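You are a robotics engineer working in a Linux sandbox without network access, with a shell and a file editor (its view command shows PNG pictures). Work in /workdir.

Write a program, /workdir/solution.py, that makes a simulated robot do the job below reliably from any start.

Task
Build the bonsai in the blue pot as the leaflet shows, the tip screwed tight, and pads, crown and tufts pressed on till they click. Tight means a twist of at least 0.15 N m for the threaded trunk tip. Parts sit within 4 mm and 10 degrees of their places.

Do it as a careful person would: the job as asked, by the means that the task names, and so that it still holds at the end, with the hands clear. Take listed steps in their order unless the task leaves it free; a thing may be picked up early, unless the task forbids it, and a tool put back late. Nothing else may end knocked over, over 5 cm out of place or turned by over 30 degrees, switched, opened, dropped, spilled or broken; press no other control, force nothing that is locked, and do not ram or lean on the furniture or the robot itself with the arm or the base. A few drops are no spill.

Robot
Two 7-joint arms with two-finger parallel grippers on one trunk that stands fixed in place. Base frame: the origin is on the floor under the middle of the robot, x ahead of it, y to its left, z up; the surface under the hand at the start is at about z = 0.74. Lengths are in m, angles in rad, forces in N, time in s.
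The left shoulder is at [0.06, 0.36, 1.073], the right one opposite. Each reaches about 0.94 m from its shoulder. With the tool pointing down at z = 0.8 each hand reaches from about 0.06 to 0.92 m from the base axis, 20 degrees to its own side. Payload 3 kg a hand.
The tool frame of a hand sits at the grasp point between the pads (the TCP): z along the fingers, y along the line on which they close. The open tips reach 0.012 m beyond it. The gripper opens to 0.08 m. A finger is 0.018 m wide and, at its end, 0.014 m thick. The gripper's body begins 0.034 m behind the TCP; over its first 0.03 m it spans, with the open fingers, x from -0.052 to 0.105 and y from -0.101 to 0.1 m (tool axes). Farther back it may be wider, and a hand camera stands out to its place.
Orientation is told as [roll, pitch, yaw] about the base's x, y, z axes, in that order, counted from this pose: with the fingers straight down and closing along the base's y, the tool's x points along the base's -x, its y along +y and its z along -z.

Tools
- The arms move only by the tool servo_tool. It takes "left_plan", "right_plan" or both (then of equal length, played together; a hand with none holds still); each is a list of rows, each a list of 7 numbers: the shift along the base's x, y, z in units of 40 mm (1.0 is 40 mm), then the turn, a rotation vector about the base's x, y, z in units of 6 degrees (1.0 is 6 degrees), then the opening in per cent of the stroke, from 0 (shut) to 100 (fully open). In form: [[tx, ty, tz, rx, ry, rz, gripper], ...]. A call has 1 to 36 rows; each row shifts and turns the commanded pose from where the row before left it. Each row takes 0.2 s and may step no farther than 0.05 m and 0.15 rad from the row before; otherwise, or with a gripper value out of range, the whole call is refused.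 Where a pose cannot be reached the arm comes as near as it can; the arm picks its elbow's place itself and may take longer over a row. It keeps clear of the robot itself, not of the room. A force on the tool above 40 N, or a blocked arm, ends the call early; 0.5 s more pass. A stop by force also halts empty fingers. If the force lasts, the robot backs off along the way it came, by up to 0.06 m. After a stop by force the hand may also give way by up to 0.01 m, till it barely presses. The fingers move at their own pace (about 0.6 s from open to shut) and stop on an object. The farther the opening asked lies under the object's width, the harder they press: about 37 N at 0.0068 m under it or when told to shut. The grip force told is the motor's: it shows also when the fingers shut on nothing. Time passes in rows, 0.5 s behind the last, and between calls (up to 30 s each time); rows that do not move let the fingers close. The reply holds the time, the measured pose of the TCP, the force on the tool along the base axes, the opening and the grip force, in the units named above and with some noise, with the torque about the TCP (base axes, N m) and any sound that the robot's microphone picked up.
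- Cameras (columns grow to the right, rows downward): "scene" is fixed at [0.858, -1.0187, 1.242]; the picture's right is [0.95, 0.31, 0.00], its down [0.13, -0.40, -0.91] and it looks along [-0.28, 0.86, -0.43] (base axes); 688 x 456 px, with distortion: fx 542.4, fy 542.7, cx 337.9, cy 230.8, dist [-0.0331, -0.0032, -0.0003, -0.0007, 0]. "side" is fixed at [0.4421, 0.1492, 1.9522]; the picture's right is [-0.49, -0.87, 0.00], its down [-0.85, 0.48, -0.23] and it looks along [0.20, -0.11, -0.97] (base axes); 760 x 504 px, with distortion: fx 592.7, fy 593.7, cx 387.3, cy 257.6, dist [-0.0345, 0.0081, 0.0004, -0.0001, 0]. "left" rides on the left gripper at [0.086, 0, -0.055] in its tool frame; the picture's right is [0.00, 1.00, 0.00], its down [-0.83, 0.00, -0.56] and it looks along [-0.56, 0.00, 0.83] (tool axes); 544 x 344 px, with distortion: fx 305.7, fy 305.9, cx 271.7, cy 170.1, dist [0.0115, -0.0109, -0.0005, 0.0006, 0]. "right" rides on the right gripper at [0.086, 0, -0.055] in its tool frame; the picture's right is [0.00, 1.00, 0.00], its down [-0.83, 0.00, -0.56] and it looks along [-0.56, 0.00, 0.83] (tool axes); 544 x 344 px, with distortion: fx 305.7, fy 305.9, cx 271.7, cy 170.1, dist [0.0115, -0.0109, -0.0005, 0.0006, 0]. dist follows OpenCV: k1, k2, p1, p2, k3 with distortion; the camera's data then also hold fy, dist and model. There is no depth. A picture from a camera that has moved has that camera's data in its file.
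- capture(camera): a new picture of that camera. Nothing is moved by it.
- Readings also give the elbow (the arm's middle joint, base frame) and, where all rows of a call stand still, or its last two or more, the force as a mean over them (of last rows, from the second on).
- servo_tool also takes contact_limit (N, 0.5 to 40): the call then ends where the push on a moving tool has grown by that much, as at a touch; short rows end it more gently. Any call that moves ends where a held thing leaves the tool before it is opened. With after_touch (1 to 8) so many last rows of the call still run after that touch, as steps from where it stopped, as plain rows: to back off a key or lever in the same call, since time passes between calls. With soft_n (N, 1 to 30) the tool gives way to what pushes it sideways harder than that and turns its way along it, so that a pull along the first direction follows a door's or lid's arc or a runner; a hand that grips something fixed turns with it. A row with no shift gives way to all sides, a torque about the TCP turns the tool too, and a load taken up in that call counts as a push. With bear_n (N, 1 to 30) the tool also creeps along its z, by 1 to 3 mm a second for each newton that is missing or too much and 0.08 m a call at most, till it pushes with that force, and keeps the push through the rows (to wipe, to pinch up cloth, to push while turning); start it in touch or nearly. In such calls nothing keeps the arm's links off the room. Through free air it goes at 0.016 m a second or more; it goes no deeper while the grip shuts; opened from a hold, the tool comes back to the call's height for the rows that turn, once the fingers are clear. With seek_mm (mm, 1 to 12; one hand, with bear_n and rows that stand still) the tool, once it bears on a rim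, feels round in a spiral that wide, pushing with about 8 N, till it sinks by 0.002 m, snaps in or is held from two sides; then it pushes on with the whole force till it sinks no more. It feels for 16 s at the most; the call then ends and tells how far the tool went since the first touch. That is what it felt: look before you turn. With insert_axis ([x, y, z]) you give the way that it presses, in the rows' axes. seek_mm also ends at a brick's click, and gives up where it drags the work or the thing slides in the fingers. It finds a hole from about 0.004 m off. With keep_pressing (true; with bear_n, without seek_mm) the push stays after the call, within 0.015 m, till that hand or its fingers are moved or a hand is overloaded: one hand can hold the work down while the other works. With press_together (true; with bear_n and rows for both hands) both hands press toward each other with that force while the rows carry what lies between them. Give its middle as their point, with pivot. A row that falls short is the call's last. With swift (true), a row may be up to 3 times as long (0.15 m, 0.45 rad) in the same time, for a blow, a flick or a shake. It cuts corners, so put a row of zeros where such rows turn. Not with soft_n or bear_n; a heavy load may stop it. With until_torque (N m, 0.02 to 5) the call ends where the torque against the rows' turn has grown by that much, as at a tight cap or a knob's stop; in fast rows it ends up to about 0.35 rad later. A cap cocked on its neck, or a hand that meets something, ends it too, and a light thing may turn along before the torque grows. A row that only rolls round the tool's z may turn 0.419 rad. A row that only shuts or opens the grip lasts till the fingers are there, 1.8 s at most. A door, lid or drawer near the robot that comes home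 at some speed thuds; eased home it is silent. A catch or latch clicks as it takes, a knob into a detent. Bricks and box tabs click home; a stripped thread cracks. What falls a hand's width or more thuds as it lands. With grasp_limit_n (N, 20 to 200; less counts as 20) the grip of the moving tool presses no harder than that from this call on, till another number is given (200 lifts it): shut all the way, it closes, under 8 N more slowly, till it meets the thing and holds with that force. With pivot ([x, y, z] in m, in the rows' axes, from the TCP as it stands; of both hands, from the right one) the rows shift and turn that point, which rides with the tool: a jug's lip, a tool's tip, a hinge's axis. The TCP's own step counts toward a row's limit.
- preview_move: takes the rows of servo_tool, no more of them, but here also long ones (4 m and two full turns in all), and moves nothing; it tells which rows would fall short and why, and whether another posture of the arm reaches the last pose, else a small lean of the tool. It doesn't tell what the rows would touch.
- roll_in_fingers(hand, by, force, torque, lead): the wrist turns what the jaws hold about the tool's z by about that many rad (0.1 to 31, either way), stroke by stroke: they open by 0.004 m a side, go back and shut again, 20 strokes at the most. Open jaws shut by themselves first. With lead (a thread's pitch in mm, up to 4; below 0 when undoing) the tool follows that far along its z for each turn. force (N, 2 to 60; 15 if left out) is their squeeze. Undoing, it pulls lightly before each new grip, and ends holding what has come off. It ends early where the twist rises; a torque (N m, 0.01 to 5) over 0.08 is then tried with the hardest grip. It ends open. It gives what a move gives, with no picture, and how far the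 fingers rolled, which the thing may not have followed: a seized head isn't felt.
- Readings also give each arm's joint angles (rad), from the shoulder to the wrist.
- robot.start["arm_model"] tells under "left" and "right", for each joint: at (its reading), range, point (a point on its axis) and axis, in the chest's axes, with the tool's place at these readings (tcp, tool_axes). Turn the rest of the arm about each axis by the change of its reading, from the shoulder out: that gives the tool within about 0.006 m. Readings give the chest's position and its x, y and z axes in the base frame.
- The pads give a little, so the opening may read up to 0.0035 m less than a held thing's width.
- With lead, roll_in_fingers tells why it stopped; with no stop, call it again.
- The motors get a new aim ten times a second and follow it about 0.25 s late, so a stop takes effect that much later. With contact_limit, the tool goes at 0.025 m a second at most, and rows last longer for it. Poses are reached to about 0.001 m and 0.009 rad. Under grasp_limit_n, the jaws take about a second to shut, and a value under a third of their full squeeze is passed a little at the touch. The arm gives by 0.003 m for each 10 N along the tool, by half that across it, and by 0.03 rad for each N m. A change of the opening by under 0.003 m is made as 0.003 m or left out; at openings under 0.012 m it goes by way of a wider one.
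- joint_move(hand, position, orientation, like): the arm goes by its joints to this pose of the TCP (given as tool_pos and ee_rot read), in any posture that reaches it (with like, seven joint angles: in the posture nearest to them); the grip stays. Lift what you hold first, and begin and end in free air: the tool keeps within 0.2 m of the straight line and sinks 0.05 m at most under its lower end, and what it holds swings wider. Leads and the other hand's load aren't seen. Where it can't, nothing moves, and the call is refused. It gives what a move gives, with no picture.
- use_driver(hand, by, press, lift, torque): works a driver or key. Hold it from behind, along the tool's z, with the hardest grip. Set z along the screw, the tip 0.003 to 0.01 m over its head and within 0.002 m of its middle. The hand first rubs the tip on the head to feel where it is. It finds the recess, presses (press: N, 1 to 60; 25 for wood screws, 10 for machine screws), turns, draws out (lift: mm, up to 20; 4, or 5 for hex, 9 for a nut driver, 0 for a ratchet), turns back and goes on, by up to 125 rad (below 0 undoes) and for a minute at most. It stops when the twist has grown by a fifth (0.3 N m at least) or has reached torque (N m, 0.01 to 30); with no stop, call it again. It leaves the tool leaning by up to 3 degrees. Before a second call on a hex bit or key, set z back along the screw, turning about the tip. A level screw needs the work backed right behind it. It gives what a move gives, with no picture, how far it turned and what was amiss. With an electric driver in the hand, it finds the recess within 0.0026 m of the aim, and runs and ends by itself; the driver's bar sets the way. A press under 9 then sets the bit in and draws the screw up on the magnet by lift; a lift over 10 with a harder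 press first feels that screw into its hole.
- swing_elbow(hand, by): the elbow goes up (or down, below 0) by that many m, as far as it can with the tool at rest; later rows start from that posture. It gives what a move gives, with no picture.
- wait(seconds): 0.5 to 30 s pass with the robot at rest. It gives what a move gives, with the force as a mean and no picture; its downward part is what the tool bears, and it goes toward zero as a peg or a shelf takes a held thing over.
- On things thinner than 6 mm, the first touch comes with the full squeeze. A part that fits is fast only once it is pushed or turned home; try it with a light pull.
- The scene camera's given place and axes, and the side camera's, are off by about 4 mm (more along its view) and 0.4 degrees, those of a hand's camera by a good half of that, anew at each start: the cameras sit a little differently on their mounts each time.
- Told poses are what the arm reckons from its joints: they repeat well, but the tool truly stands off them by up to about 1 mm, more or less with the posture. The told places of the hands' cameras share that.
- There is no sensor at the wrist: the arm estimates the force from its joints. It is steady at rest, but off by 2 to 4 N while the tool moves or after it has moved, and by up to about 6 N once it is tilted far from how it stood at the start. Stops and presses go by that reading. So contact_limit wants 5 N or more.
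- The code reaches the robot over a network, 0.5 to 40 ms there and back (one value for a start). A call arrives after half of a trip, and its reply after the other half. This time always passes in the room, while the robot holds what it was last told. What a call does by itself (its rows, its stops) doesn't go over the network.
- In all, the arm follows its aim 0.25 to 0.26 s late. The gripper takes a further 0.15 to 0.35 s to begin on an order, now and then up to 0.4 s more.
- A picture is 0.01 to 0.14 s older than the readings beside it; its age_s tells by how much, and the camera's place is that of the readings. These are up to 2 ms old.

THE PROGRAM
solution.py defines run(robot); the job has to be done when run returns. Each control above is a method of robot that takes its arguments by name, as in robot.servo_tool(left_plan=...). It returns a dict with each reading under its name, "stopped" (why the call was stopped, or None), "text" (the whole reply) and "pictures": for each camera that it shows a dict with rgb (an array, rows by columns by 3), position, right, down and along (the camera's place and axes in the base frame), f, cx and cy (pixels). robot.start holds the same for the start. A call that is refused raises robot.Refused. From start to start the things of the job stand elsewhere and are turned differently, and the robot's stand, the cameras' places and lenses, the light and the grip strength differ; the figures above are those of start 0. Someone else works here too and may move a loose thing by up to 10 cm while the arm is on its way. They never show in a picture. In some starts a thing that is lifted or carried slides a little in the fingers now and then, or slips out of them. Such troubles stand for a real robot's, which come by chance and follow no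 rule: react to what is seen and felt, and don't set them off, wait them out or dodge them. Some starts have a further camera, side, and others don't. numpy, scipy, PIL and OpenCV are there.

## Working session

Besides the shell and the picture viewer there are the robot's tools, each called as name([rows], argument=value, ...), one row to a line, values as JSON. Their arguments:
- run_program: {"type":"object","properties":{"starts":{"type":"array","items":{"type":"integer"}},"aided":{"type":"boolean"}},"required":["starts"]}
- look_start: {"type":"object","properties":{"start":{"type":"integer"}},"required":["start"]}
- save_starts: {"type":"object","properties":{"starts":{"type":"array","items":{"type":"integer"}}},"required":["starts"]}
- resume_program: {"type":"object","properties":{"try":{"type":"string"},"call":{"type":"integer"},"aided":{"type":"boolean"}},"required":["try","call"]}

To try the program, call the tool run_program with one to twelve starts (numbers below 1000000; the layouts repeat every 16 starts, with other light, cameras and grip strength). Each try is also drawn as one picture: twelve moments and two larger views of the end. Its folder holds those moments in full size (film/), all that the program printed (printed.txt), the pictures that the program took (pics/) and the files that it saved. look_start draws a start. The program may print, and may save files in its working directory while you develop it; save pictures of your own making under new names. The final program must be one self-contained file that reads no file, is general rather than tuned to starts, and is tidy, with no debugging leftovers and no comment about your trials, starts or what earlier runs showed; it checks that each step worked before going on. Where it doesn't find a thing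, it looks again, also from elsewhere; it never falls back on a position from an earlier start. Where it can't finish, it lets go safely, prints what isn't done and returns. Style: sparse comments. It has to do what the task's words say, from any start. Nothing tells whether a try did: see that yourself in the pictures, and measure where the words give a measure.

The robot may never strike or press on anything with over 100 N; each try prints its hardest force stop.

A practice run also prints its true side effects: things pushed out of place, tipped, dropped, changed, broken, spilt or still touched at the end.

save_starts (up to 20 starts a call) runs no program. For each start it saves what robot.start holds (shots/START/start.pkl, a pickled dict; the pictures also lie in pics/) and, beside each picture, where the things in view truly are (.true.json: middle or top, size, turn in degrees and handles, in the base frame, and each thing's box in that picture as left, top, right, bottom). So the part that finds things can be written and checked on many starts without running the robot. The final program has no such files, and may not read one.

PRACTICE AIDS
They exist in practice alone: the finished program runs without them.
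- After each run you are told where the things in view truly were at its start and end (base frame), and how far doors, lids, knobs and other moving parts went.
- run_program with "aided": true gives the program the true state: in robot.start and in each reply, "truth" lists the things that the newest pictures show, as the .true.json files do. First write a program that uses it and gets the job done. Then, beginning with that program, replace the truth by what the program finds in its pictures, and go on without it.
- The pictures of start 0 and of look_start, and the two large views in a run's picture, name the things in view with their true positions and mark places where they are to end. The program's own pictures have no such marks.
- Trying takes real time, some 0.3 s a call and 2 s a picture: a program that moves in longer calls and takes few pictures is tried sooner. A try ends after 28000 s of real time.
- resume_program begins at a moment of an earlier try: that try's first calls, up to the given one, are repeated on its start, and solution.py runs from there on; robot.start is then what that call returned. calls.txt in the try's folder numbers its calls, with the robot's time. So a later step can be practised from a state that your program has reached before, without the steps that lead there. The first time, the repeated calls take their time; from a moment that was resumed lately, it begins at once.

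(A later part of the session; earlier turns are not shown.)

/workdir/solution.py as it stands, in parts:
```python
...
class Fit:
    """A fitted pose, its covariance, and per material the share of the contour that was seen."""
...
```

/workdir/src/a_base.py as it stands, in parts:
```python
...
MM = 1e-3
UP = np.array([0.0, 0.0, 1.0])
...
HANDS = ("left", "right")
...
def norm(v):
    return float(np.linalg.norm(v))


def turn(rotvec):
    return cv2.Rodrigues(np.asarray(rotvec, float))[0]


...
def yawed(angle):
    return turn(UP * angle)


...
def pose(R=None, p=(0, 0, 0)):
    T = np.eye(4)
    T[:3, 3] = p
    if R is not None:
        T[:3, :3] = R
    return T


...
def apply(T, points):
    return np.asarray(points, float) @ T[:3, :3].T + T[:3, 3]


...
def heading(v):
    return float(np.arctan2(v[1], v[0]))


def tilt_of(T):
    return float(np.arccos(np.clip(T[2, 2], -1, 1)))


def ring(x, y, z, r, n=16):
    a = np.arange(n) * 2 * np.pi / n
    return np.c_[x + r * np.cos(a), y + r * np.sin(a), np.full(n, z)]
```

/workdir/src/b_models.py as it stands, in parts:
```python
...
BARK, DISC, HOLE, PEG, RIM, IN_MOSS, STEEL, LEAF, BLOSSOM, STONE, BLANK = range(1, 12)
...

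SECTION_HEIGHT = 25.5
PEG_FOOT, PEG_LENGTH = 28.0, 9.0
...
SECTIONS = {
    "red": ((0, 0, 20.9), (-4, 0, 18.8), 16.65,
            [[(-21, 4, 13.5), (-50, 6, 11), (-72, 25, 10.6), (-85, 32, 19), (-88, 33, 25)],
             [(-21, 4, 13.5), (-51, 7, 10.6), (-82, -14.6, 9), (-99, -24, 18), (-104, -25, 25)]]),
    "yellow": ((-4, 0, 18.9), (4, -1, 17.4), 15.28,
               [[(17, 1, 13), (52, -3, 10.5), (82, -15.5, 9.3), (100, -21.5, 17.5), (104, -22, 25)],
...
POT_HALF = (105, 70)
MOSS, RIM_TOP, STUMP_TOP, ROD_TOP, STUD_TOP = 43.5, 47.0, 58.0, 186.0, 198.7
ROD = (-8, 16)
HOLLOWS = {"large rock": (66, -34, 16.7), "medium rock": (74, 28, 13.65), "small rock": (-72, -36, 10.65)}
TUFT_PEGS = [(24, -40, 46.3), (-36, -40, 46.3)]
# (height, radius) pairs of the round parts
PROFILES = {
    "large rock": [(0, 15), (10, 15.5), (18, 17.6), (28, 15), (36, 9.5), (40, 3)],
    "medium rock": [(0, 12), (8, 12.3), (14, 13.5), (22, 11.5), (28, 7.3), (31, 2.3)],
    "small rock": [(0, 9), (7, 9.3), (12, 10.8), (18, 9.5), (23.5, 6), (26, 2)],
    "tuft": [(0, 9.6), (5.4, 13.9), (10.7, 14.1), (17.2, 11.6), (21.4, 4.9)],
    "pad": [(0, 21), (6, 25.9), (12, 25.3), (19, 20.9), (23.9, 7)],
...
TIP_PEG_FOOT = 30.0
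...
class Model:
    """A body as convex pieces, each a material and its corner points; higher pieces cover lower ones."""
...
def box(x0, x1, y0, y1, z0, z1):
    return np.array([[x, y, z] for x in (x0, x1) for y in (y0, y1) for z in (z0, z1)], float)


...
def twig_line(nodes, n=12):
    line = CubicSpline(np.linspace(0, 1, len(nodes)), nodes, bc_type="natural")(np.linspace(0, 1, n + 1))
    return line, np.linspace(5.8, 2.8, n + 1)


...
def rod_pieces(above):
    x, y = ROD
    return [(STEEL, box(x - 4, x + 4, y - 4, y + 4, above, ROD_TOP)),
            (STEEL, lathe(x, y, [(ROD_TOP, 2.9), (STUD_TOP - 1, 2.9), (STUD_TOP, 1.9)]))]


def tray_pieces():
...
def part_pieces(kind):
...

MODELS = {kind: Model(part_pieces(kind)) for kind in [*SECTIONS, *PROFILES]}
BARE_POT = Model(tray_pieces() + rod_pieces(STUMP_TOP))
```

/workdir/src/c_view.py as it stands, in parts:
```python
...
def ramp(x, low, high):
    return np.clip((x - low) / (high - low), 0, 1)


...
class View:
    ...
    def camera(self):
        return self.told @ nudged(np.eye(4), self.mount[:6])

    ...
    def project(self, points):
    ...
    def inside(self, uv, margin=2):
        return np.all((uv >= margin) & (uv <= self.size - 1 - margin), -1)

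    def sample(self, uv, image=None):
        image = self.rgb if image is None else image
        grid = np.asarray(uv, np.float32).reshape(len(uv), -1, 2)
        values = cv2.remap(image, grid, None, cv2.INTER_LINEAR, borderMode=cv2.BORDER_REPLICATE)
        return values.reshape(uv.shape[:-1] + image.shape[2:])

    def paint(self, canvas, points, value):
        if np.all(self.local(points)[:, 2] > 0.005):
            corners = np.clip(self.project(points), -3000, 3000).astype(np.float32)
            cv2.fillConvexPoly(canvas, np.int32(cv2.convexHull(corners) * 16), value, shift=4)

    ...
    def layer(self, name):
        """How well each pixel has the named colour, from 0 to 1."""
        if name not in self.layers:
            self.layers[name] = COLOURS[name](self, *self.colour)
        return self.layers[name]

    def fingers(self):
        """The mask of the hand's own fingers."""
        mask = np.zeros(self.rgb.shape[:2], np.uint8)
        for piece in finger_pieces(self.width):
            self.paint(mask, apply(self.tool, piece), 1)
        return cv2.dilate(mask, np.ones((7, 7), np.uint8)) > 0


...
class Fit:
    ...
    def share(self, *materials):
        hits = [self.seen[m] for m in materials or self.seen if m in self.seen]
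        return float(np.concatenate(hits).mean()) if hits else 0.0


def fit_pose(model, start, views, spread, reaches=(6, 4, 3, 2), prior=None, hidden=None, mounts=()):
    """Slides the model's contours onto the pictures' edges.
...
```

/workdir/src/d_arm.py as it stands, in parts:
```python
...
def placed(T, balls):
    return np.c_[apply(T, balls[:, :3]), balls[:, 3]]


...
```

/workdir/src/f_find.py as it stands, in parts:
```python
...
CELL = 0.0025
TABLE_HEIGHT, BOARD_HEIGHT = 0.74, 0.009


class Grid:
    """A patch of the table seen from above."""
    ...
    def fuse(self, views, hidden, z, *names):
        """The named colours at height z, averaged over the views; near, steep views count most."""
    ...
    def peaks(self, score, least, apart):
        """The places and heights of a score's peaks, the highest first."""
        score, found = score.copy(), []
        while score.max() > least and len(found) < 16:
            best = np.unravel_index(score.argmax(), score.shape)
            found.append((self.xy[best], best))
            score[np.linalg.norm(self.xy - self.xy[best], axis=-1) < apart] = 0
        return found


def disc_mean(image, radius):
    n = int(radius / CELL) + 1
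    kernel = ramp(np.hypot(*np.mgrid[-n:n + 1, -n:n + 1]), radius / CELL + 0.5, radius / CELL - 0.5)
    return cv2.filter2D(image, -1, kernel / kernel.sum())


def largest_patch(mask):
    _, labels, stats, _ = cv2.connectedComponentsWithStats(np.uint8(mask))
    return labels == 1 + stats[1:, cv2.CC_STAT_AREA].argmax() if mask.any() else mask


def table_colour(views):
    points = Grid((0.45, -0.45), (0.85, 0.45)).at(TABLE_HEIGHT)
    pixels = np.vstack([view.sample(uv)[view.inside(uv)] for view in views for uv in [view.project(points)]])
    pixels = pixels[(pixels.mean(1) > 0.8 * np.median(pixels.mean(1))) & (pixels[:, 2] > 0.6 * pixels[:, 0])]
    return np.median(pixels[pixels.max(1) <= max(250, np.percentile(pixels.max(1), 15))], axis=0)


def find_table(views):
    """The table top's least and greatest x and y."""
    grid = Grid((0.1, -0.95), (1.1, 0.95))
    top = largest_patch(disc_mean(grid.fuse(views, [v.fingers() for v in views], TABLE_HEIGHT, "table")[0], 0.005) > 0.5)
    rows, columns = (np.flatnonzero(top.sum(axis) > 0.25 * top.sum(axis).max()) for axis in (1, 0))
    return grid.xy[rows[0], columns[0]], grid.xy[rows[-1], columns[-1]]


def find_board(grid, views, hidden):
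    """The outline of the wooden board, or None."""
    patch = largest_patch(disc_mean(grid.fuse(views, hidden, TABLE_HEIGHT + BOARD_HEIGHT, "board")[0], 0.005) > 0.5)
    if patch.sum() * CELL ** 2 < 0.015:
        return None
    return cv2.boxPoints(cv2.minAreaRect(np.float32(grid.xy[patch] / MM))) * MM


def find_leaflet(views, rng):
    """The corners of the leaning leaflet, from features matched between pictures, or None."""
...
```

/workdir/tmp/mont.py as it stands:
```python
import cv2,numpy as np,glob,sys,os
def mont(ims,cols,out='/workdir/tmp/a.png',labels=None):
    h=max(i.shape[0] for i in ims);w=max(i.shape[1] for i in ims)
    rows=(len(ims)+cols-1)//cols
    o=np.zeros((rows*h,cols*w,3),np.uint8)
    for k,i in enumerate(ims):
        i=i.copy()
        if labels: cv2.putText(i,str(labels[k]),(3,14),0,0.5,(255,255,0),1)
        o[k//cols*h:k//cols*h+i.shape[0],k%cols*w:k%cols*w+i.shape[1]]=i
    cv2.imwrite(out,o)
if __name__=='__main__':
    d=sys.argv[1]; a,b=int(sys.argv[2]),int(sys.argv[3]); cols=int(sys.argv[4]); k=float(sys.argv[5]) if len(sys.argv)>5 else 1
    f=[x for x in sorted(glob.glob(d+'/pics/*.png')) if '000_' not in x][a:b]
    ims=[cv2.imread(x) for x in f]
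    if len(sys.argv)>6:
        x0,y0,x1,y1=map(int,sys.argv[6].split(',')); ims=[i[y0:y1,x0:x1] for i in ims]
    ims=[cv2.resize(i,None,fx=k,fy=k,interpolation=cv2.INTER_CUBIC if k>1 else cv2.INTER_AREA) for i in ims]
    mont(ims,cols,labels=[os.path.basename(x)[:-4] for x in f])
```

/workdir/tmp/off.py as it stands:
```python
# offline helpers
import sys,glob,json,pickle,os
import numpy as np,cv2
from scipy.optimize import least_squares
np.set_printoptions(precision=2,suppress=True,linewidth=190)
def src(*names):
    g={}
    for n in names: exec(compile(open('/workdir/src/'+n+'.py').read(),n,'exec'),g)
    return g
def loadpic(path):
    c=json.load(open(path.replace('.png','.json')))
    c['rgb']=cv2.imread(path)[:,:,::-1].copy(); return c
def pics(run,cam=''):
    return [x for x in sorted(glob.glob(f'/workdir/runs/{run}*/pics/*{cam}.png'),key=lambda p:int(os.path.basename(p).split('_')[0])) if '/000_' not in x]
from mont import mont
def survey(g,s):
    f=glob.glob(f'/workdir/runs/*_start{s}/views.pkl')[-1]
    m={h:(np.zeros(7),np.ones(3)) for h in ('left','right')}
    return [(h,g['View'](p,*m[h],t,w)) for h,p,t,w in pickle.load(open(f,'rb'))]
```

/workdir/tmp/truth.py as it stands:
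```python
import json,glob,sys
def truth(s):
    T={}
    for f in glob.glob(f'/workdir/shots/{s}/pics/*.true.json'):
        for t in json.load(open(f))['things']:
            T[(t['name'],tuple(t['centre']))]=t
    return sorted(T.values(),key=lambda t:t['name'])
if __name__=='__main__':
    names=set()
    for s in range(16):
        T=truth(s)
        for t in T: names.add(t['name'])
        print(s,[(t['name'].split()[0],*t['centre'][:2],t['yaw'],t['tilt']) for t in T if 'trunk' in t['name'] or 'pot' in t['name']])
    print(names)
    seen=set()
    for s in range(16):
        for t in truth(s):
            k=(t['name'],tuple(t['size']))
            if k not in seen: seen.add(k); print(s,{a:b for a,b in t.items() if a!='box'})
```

View /workdir/tmp/a.png

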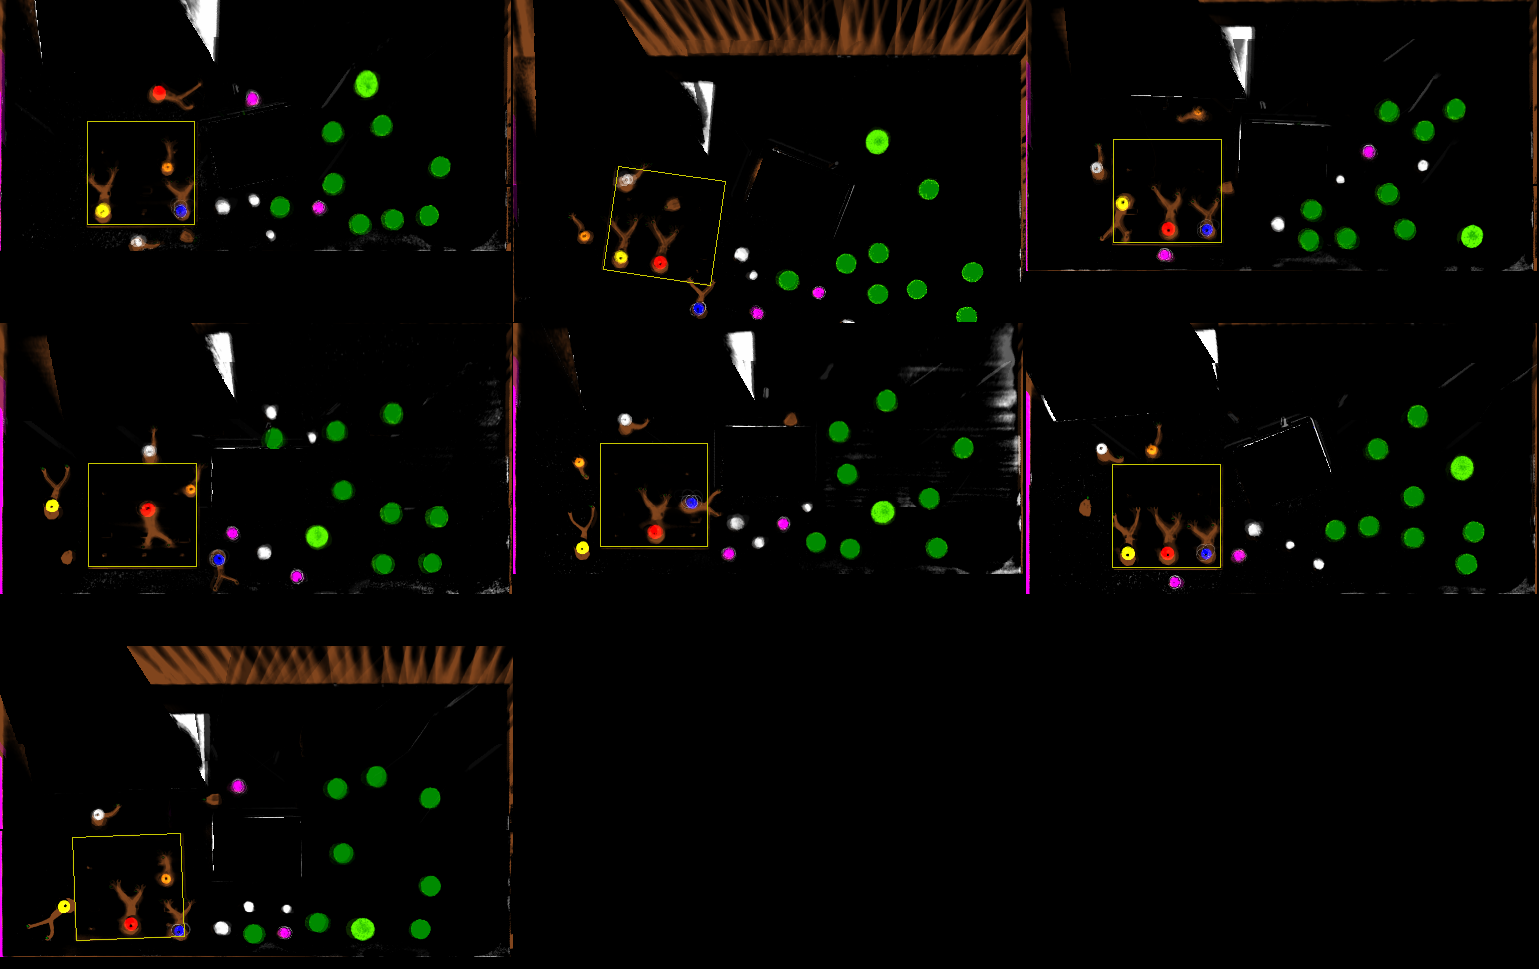

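```bash
cd /workdir; python3 - <<'E'
p='/workdir/src/b_models.py'; s=open(p).read()
s=s.replace('''MODELS = {kind: Model(part_pieces(kind)) for kind in [*SECTIONS, *PROFILES]}
BARE_POT = Model(tray_pieces() + rod_pieces(STUMP_TOP))
''','''def balls_at(points, radius):
    points = np.reshape(points, (-1, 3))
    return np.c_[points, np.broadcast_to(radius, len(points))]


def spaced(corners, step):
    """Points along the line through the corners."""
    corners = np.asarray(corners, float)
    run = np.r_[0, np.cumsum(np.linalg.norm(np.diff(corners, axis=0), axis=1))]
    at = np.linspace(0, run[-1], int(run[-1] / step) + 2)
    return np.column_stack([np.interp(at, run, column) for column in corners.T])


def shell_balls(x, y, profile):
    rings = [ring(x, y, z - 2, max(r - 2, 0), int(r) + 1) for z, r in spaced([*profile, (profile[-1][0], 0)], 7)]
    return balls_at(np.vstack(rings), 3)


def peg_balls(x, y, z):
    return np.array([[x, y, z - 3, 6], [x, y, z + 3, 2.5], [x, y, z + PEG_LENGTH - 2, 2.5]])


def twig_balls(name):
    return np.vstack([balls for nodes in SECTIONS[name][3]
                      for balls in (balls_at(*twig_line(nodes, 18)), peg_balls(*nodes[-1][:2], PEG_FOOT))]) * MM


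def part_balls(kind):
    if kind in SECTIONS:
        foot, top = SECTIONS[kind][:2]
        body = [shell_balls(*foot[:2], [(3, foot[2]), (10, foot[2])]),
                shell_balls(*top[:2], [(17, top[2]), (SECTION_HEIGHT, top[2])])]
        return np.vstack([np.vstack(body) * MM, twig_balls(kind)])
    pegs = [peg_balls(0, 0, TIP_PEG_FOOT)] if kind == "tip" else []
    return np.vstack([shell_balls(0, 0, PROFILES[kind]), *pegs]) * MM


def pot_balls():
    x, y = np.array(POT_HALF) - 3
    walls = [spaced([(x, y, z), (-x, y, z), (-x, -y, z), (x, -y, z), (x, y, z)], 8) for z in (14, 29, RIM_TOP - 3)]
    moss = [spaced([(9 - x, row, MOSS - 3), (x - 9, row, MOSS - 3)], 13) for row in np.arange(9 - y, y, 13)]
    return np.vstack([balls_at(np.vstack(walls + moss), 3.3), shell_balls(*ROD, [(MOSS, 28.5), (STUMP_TOP, 21)]),
                      balls_at(spaced([(*ROD, STUMP_TOP), (*ROD, ROD_TOP - 4)], 4), 5.4),
                      balls_at(spaced([(*ROD, ROD_TOP), (*ROD, STUD_TOP - 2.5)], 3), 3.2),
                      *(peg_balls(*peg) for peg in TUFT_PEGS)]) * MM


class Step:
    """One part's seat in the pot's frame, how far above it the part enters, and the section that bears it."""

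    def __init__(self, kind, seat, entry, on=None):
        self.kind, self.seat, self.entry, self.on = kind, pose(None, np.array(seat) * MM), entry * MM, on
        self.name = kind + " section" * (kind in SECTIONS) + (f" on the {on.name}" if on else "")


def leaflet_steps():
    rocks = [Step(kind, (x, y, MOSS - HOLLOW_DEPTH), HOLLOW_DEPTH) for kind, (x, y, _) in HOLLOWS.items()]
    tufts = [Step("tuft", peg, PEG_LENGTH) for peg in TUFT_PEGS]
    levels = STUMP_TOP + SECTION_PITCH * np.arange(len(SECTIONS) + 1)
    trunk = [Step(name, (*ROD, z), STUD_TOP - z) for name, z in zip([*SECTIONS, "tip"], levels)]
    pads = [Step("pad", (*np.add(ROD, nodes[-1][:2]), z + PEG_FOOT), PEG_LENGTH, section)
            for section, z in zip(trunk[:-1], levels) for nodes in SECTIONS[section.kind][3]]
    return rocks + tufts + trunk + pads + [Step("crown", (*ROD, levels[-1] + TIP_PEG_FOOT), PEG_LENGTH, trunk[-1])]


KINDS = [*SECTIONS, *PROFILES]
MODELS = {kind: Model(part_pieces(kind)) for kind in KINDS}
BALLS = {kind: part_balls(kind) for kind in KINDS}
POT_BALLS = pot_balls()
''').replace('SECTION_HEIGHT = 25.5','SECTION_HEIGHT, SECTION_PITCH = 25.5, 26.0').replace('ROD = (-8, 16)\n','ROD = (-8, 16)\nHOLLOW_DEPTH = 6.0\n').replace('43.5, 47.0, 58.0,','43.5, 47.0, 57.5,')
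open(p,'w').write(s)

p='/workdir/src/f_find.py'; s=open(p).read()
s=s.replace('''def find_table(views):
    """The table top's least and greatest x and y."""
    grid = Grid((0.1, -0.95), (1.1, 0.95))
    top = largest_patch(disc_mean(grid.fuse(views, [v.fingers() for v in views], TABLE_HEIGHT, "table")[0], 0.005) > 0.5)
    rows, columns = (np.flatnonzero(top.sum(axis) > 0.25 * top.sum(axis).max()) for axis in (1, 0))
''','''def find_table(views, hidden):
    """The table top's least and greatest x and y."""
    grid = Grid((0.1, -0.95), (1.05, 0.95))
    top = largest_patch(disc_mean(grid.fuse(views, hidden, TABLE_HEIGHT, "table")[0], 0.005) > 0.5)
    rows, columns = (np.flatnonzero(top.sum(axis) > 0.25 * top.sum(axis).max()) for axis in (1, 0))
''')
s=s.replace('''            found.append((self.xy[best], best))''','''            found.append(best)''').replace('"""The places and heights of a score\'s peaks, the highest first."""','"""The cells of a score\'s peaks, the highest first."""')
s+='''

def best_views(views, hidden, point, count=3):
    """The nearest, steepest views that show the point, with their masks."""
    around = point + ring(0, 0, 0, 0.02, 6)

    def merit(pair):
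        view, mask = pair
        uv, way = view.project(around), view.camera[:3, 3] - point
        return np.mean(view.inside(uv) * (1 - view.sample(uv, np.float32(mask)))) ** 3 * way[2] / (way @ way)

    return tuple(map(list, zip(*sorted(zip(views, hidden), key=merit, reverse=True)[:count])))


def doubt(across, height, tilt, yaw):
    return np.array([across, across, height, tilt, tilt, yaw])


def fit_best(kind, starts, views, hidden, spread, reaches=(5, 3, 2)):
    return max((fit_pose(MODELS[kind], T, views, spread, reaches, hidden=hidden) for T in starts), key=Fit.share)


def section_starts(name, disc, views, hidden, floor):
    """The likeliest poses of a section whose disc is at that point, by how well its twigs lie on bark."""
    _, top, _, twigs = SECTIONS[name]
    middle = np.array([*top[:2], SECTION_HEIGHT]) * MM
    spine = np.vstack([twig_line(nodes)[0][2:] for nodes in twigs]) * MM - middle
    leans = [np.zeros(3), *ring(0, 0, 0, 0.17, 6), *ring(0, 0, 0, 0.34, 10)]
    turns = np.array([yawed(yaw) @ turn(lean) for yaw in np.radians(np.arange(0, 360, 4)) for lean in leans])
    points = disc + spine @ turns.transpose(0, 2, 1)
    score = -20 * np.maximum(floor - points[..., 2].min(1), 0) + turns[:, 2, 2]
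    for view, mask in zip(views, hidden):
        uv = view.project(points)
        seen = view.inside(uv) * (1 - view.sample(uv, np.float32(mask)))
        score += (seen * (view.sample(uv, cv2.GaussianBlur(view.layer("bark"), (0, 0), 1)) - 0.4)).mean(1)
    return [pose(R, disc - R @ middle) for R in turns[np.argsort(-score)[:3]]]


def resting(kind, xy, floor, tilt=0.0, yaw=0.0):
    """The pose of a round part with its middle over xy."""
    R, points = yawed(yaw) @ turn([0, tilt, 0]), MODELS[kind].points
    middle = R @ UP * PROFILES[kind][-1][0] * 0.45 * MM
    return pose(R, [*(xy - middle[:2]), floor - (points @ R[2]).min()])


class Part:
    def __init__(self, kind, T):
        self.kind, self.T = kind, T


def find_parts(grid, views, hidden, floor_at, wanted):
    """The loose parts of the wanted kinds."""
    floor = floor_at(grid.low)
    leaf, lime, tuft, stone, bark = grid.fuse(views, hidden, floor + 0.014, "leaf", "lime", "tuft", "stone", "bark")
    parts = []
    for cell in grid.peaks(disc_mean(leaf, 0.022), 0.5, 0.04):
        kind = "crown" if disc_mean(lime, 0.018)[cell] > 0.55 else "pad"
        parts.append(Part(kind, resting(kind, grid.xy[cell], floor_at(grid.xy[cell]))))
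    parts += [Part("tuft", resting("tuft", grid.xy[cell], floor_at(grid.xy[cell])))
              for cell in grid.peaks(disc_mean(tuft, 0.012) - disc_mean(tuft, 0.035), 0.35, 0.025)]

    names = [name for name in SECTIONS if name in wanted]
    for name, colour in zip(names, grid.fuse(views, hidden, floor + 0.03, *names)):
        score = disc_mean(colour, SECTIONS[name][2] * MM) * ramp(disc_mean(bark, 0.03), 0.02, 0.1)
        fits = []
        for cell in grid.peaks(score - disc_mean(colour, 0.03), 0.15, 0.03)[:3]:
            disc = np.r_[grid.xy[cell], floor_at(grid.xy[cell]) + SECTION_HEIGHT * MM]
            near = best_views(views, hidden, disc)
            fits.append(fit_best(name, section_starts(name, disc, *near, floor), *near, doubt(0.005, 0.005, 0.2, 0.1)))
        parts += [Part(name, fit.T) for fit in sorted(fits, key=Fit.share)[-1:] if fit.share() > 0.45]

    def unclaimed(cells):
        taken = np.vstack([[9, 9, 9, 0]] + [placed(part.T, BALLS[part.kind]) for part in parts])
        return [grid.xy[cell] for cell in cells if np.linalg.norm(taken[:, :2] - grid.xy[cell], axis=1).min() > 0.007]

    def claim(kinds, places, postures, spread):
        fits = [(fit_best(kind, [resting(kind, xy, floor_at(xy), *posture) for posture in postures],
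                          *best_views(views, hidden, np.r_[xy, floor]), spread), kind, i)
                for i, xy in enumerate(places) for kind in kinds if kind in wanted]
        while fits and max(fit.share() for fit, _, _ in fits) > 0.45:
            fit, kind, i = max(fits, key=lambda entry: entry[0].share())
            parts.append(Part(kind, fit.T))
            fits = [entry for entry in fits if entry[1] != kind and entry[2] != i]

    claim(["tip"], unclaimed(grid.peaks(disc_mean(bark, 0.011) - disc_mean(bark, 0.035), 0.25, 0.025))[:4],
          [(0, 0)] + [(TIP_LEAN, yaw) for yaw in np.radians(np.arange(0, 360, 30))], doubt(0.004, 0.002, 0.1, 0.3))
    claim(HOLLOWS, unclaimed(grid.peaks(disc_mean(stone, 0.009) - disc_mean(stone, 0.035), 0.15, 0.025))[:7],
          [(0, 0)], doubt(0.004, 0.0005, 0.01, 0.001))
    return parts
'''
s=s.replace('TABLE_HEIGHT, BOARD_HEIGHT = 0.74, 0.009\n','TABLE_HEIGHT, BOARD_HEIGHT = 0.74, 0.009\nTIP_LEAN = np.radians(112)  # the tip rests on its taper\n')
open(p,'w').write(s)
E
cat > src/g_bench.py <<'E'


# ---------------------------------------------------------------- what is known of the bench

class Bench:
    def __init__(self):
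        self.floor, self.pot = TABLE_HEIGHT, None
        self.table = self.leaflet = self.board = None
        self.fixtures = np.zeros((0, 4))
        self.loose, self.built = [], []

    def on_board(self, xy, margin=0.0):
        return self.board is not None and cv2.pointPolygonTest(
            np.float32(self.board), tuple(map(float, xy)), True) > -margin

    def floor_at(self, xy):
        return self.floor + BOARD_HEIGHT * self.on_board(xy)

    def balls(self, without=None):
        parts = [placed(part.T, BALLS[part.kind]) for part in self.loose if part is not without]
        if self.pot is not None:
            parts += [placed(self.pot, POT_BALLS)] + [placed(self.pot @ s.seat, BALLS[s.kind]) for s in self.built]
        return np.vstack([self.fixtures, *parts])

    def pot_model(self):
        """The pot with all that is built; rough parts only hide what lies behind them."""
        stack = sum(step.kind in SECTIONS for step in self.built)
        pieces = tray_pieces()
        if not any(step.kind == "tip" for step in self.built):
            pieces += rod_pieces(min(STUMP_TOP + SECTION_PITCH * stack, ROD_TOP - 1))
        for step in self.built:
            rough = step.kind not in SECTIONS and step.kind != "tip"
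            pieces += [(BLANK if rough else material, points * (1.08 if rough else 1) + step.seat[:3, 3] / MM)
                       for material, points in part_pieces(step.kind)]
        return Model(pieces)

    def hidden(self, view, hand=None, pot=False):
        """The mask of the fingers, what they hold, the leaflet and, if asked, the pot."""
        mask = np.zeros(view.rgb.shape[:2], np.uint8)
        if self.leaflet is not None:
            view.paint(mask, np.vstack([self.leaflet, self.leaflet * [1, 1, 0] + UP * self.floor]), 1)
        bodies = [(view.tool @ hand.hold, MODELS[hand.part.kind])] if hand and hand.part else []
        if pot:
            view.paint(mask, apply(self.pot, box(-POT_HALF[0], POT_HALF[0], -POT_HALF[1], POT_HALF[1], 0, RIM_TOP) * MM), 1)
            bodies.append((self.pot, self.pot_model()))
        for T, model in bodies:
            for _, index in model.pieces:
                view.paint(mask, apply(T, model.points[index]), 1)
        return (cv2.dilate(mask, np.ones((7, 7), np.uint8)) > 0) | view.fingers()

    def map_fixtures(self, views):
        self.leaflet = find_leaflet(views, np.random.default_rng(0))
        hidden = [self.hidden(view) for view in views]
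        self.table = find_table(views, hidden)
        self.board = find_board(Grid(*self.table), views, hidden)
        balls = [self.fixtures]
        if self.leaflet is not None:
            sides = [spaced(self.leaflet[i:i + 2], 0.02) for i in (0, 2)]
            lines = [*zip(*sides), *((p, [*p[:2], self.floor]) for side in sides for p in side)]
            balls += [balls_at(spaced(line, 0.02), 0.008) for line in lines]
        if self.board is not None:
            corners = np.c_[self.board, np.full(4, self.floor + BOARD_HEIGHT - 0.003)]
            balls.append(balls_at(spaced([*corners, corners[0]], 0.006), 0.0035))
            balls += [balls_at(spaced([p, p + corners[3] - corners[0]], 0.013), 0.003) for p in spaced(corners[:2], 0.013)]
        self.fixtures = np.vstack(balls)

    def find_pot(self, views):
        hidden = [self.hidden(view) for view in views]
        rough = find_pot(Grid(*self.table), views, hidden)
        if rough is None:
            return False
        rough[2, 3] = self.floor
        near, masks = best_views(views, hidden, rough[:3, 3], 4)
        fits = [fit_pose(self.pot_model(), rough @ pose(yawed(flip)), near, doubt(0.006, 0.001, 0.002, 0.06),
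                         (8, 6, 4, 3), hidden=masks) for flip in (0, np.pi)]
        self.pot = max(fits, key=lambda fit: fit.share(IN_MOSS, STEEL, BARK, DISC)).T
        return True

    def find_parts(self, views, wanted):
        low, high = self.table
        hidden = [self.hidden(view, pot=True) for view in views]
        self.loose = find_parts(Grid(low - 0.005, high - 0.01), views, hidden, self.floor_at, wanted)
E
cat > tmp/c1.py <<'E'
from off import *
from truth import truth
import time
g=src('a_base','b_models','c_view','d_arm','f_find','g_bench'); globals().update(g)
NAME={'thickest':'red','thick':'yellow','medium':'blue','thin':'white','thinnest':'orange'}
print({(t['name'],t['tilt']) for s in range(16) for t in truth(s) if 'trunk' not in t['name']})
print({k:len(v) for k,v in BALLS.items()},len(POT_BALLS))
for s in map(int,sys.argv[1:]):
    V=survey(g,s); views=[v for h,v in V]; t0=time.time(); mounts=[]
    for h in HANDS:
        vs=[v for hh,v in V if hh==h]; vs[0].gain[:]=1/table_colour(vs); mounts.append(vs[0].mount)
    b=Bench(); b.map_fixtures(views); b.find_pot(views)
    f=fit_pose(b.pot_model(),b.pot,views,doubt(.005,.001,.002,.05),(6,4,3,2),hidden=[b.hidden(v) for v in views],mounts=mounts); b.pot=f.T; b.floor=f.T[2,3]
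    t1=time.time(); b.find_parts(views,KINDS); t2=time.time()
    print(s,np.ravel(b.table),'pot',b.pot[:3,3]*1e3,round(np.degrees(heading(b.pot[:3,0])),1),round(f.share(),2),np.diff([t0,t1,t2]),len(b.balls()),sorted(p.kind[:3] for p in b.loose if p.kind not in SECTIONS))
    out=''
    for t in truth(s%16):
        k=t['name']; k=NAME[k.split()[0]] if 'trunk' in k else k if 'rock' in k else k.split()[-1]
        if k=='pot': continue
        M=MODELS[k].points; mid=(M.min(0)+M.max(0))/2
        c=[(norm((apply(p.T,mid)-t['centre'])[:2]),p) for p in b.loose if p.kind==k]
        if not c: out+=f' {k}:MISSING'; continue
        d,p=min(c,key=lambda e:e[0]); out+=f' {k[:3]}:{d*1e3:.0f}'
        if k in SECTIONS: out+=f"({(np.degrees(heading(p.T[:3,0]))-t['yaw']+180)%360-180:.0f},{np.degrees(tilt_of(p.T))-t['tilt']:.0f})"
    print('   ',out,[(p.T[:3,3].round(3),p.T[:3,2]) for p in b.loose if p.kind=='tip'])
E
cd tmp; python3 c1.py 32 33 34 35 36 38 39
```

```text
{('medium rock', 0), ('small rock', 0), ('glazed pot', 0), ('blossom tuft', 0), ('foliage pad', 0), ('large rock', 0)}
{'red': 168, 'yellow': 160, 'blue': 156, 'white': 124, 'orange': 116, 'large rock': 102, 'medium rock': 70, 'small rock': 48, 'tuft': 58, 'pad': 136, 'crown': 162, 'tip': 71} 580
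32 [ 0.47 -0.67  1.05  0.6 ] pot [720.07 -37.67 740.56] -78.4 0.93 [3.39 2.06] 4271 ['cro', 'lar', 'med', 'pad', 'pad', 'pad', 'pad', 'pad', 'pad', 'pad', 'pad', 'sma', 'tip', 'tuf', 'tuf']
     tuf:4 tuf:2 pad:3 pad:2 pad:4 pad:1 pad:5 lar:4 med:1 blu:3(-0,1) sma:1 yel:2(0,1) red:2(-0,0) whi:2(0,1) ora:1(0,1) [(array([0.52, 0.15, 0.76]), array([-0.44, -0.83, -0.35]))]
33 [ 0.29 -0.77  0.98  0.51] pot [ 606.64 -197.97  741.93] -111.9 0.94 [3.4  2.18] 4342 ['cro', 'lar', 'med', 'pad', 'pad', 'pad', 'pad', 'pad', 'pad', 'pad', 'pad', 'sma', 'tip', 'tuf', 'tuf']
     tuf:1 tuf:2 pad:2 pad:1 pad:7 pad:3 pad:6 lar:4 med:2 blu:1(-0,-1) sma:2 yel:2(0,1) red:2(0,0) whi:2(-1,1) ora:4(0,1) [(array([0.59, 0.09, 0.77]), array([-0.28,  0.95, -0.16]))]
34 [ 0.42 -0.67  1.05  0.6 ] pot [698.85 -35.72 739.53] -91.8 0.92 [3.5  2.27] 4318 ['cro', 'lar', 'med', 'pad', 'pad', 'pad', 'pad', 'pad', 'pad', 'pad', 'pad', 'sma', 'tip', 'tuf', 'tuf']
     tuf:4 tuf:3 pad:5 pad:3 pad:4 pad:3 pad:4 lar:5 med:3 blu:3(-0,1) sma:2 yel:3(-0,0) red:3(0,0) whi:3(-0,0) ora:4(0,0) [(array([0.63, 0.09, 0.76]), array([-0.14,  0.97, -0.21]))]
35 [ 0.42 -0.62  1.05  0.66] pot [693.8   19.79 739.76] -90.0 0.86 [3.29 2.29] 4318 ['cro', 'lar', 'med', 'pad', 'pad', 'pad', 'pad', 'pad', 'pad', 'pad', 'pad', 'sma', 'tip', 'tuf', 'tuf']
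     tuf:4 tuf:3 pad:4 pad:3 pad:1 pad:3 pad:4 lar:2 med:1 blu:3(1,-1) sma:1 yel:1(0,-0) red:2(1,0) whi:1(-0,1) ora:2(-0,1) [(array([0.5 , 0.5 , 0.76]), array([ 0.84, -0.37, -0.38]))]
36 [ 0.47 -0.57  1.05  0.7 ] pot [745.    69.54 740.34] -90.0 0.89 [3.44 2.21] 4055 ['cro', 'med', 'pad', 'pad', 'pad', 'pad', 'pad', 'pad', 'pad', 'pad', 'sma', 'tip', 'tuf', 'tuf']
     tuf:3 tuf:2 pad:1 pad:3 pad:2 pad:4 pad:2 large rock:MISSING med:2 blu:1(-0,-1) sma:1 yellow:MISSING red:1(0,0) whi:1(-1,3) ora:3(0,1) [(array([ 0.86, -0.  ,  0.76]), array([-0.06,  0.91, -0.4 ]))]
38 [ 0.42 -0.52  1.05  0.75] pot [735.76 107.95 739.28] 110.2 0.93 [3.48 2.17] 4183 ['cro', 'med', 'pad', 'pad', 'pad', 'pad', 'pad', 'pad', 'pad', 'pad', 'sma', 'tip', 'tuf', 'tuf']
     tuf:3 tuf:4 pad:4 pad:1 pad:3 pad:1 pad:5 large rock:MISSING med:2 blu:1(-0,0) sma:1 yel:1(0,0) red:2(0,0) whi:1(0,1) ora:1(-0,0) [(array([0.65, 0.61, 0.76]), array([-0.91, -0.23, -0.35]))]
39 [ 0.32 -0.62  1.02  0.66] pot [589.06  16.07 739.87] -88.8 0.93 [3.57 2.14] 4319 ['cro', 'lar', 'med', 'pad', 'pad', 'pad', 'pad', 'pad', 'pad', 'pad', 'pad', 'sma', 'tip', 'tuf', 'tuf']
     tuf:3 tuf:4 pad:3 pad:4 pad:4 pad:3 pad:3 lar:6 med:4 blu:3(0,-1) sma:4 yel:3(1,-1) red:3(1,1) whi:3(1,1) ora:4(-0,1) [(array([0.71, 0.11, 0.76]), array([ 0.09,  0.97, -0.24]))]
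```

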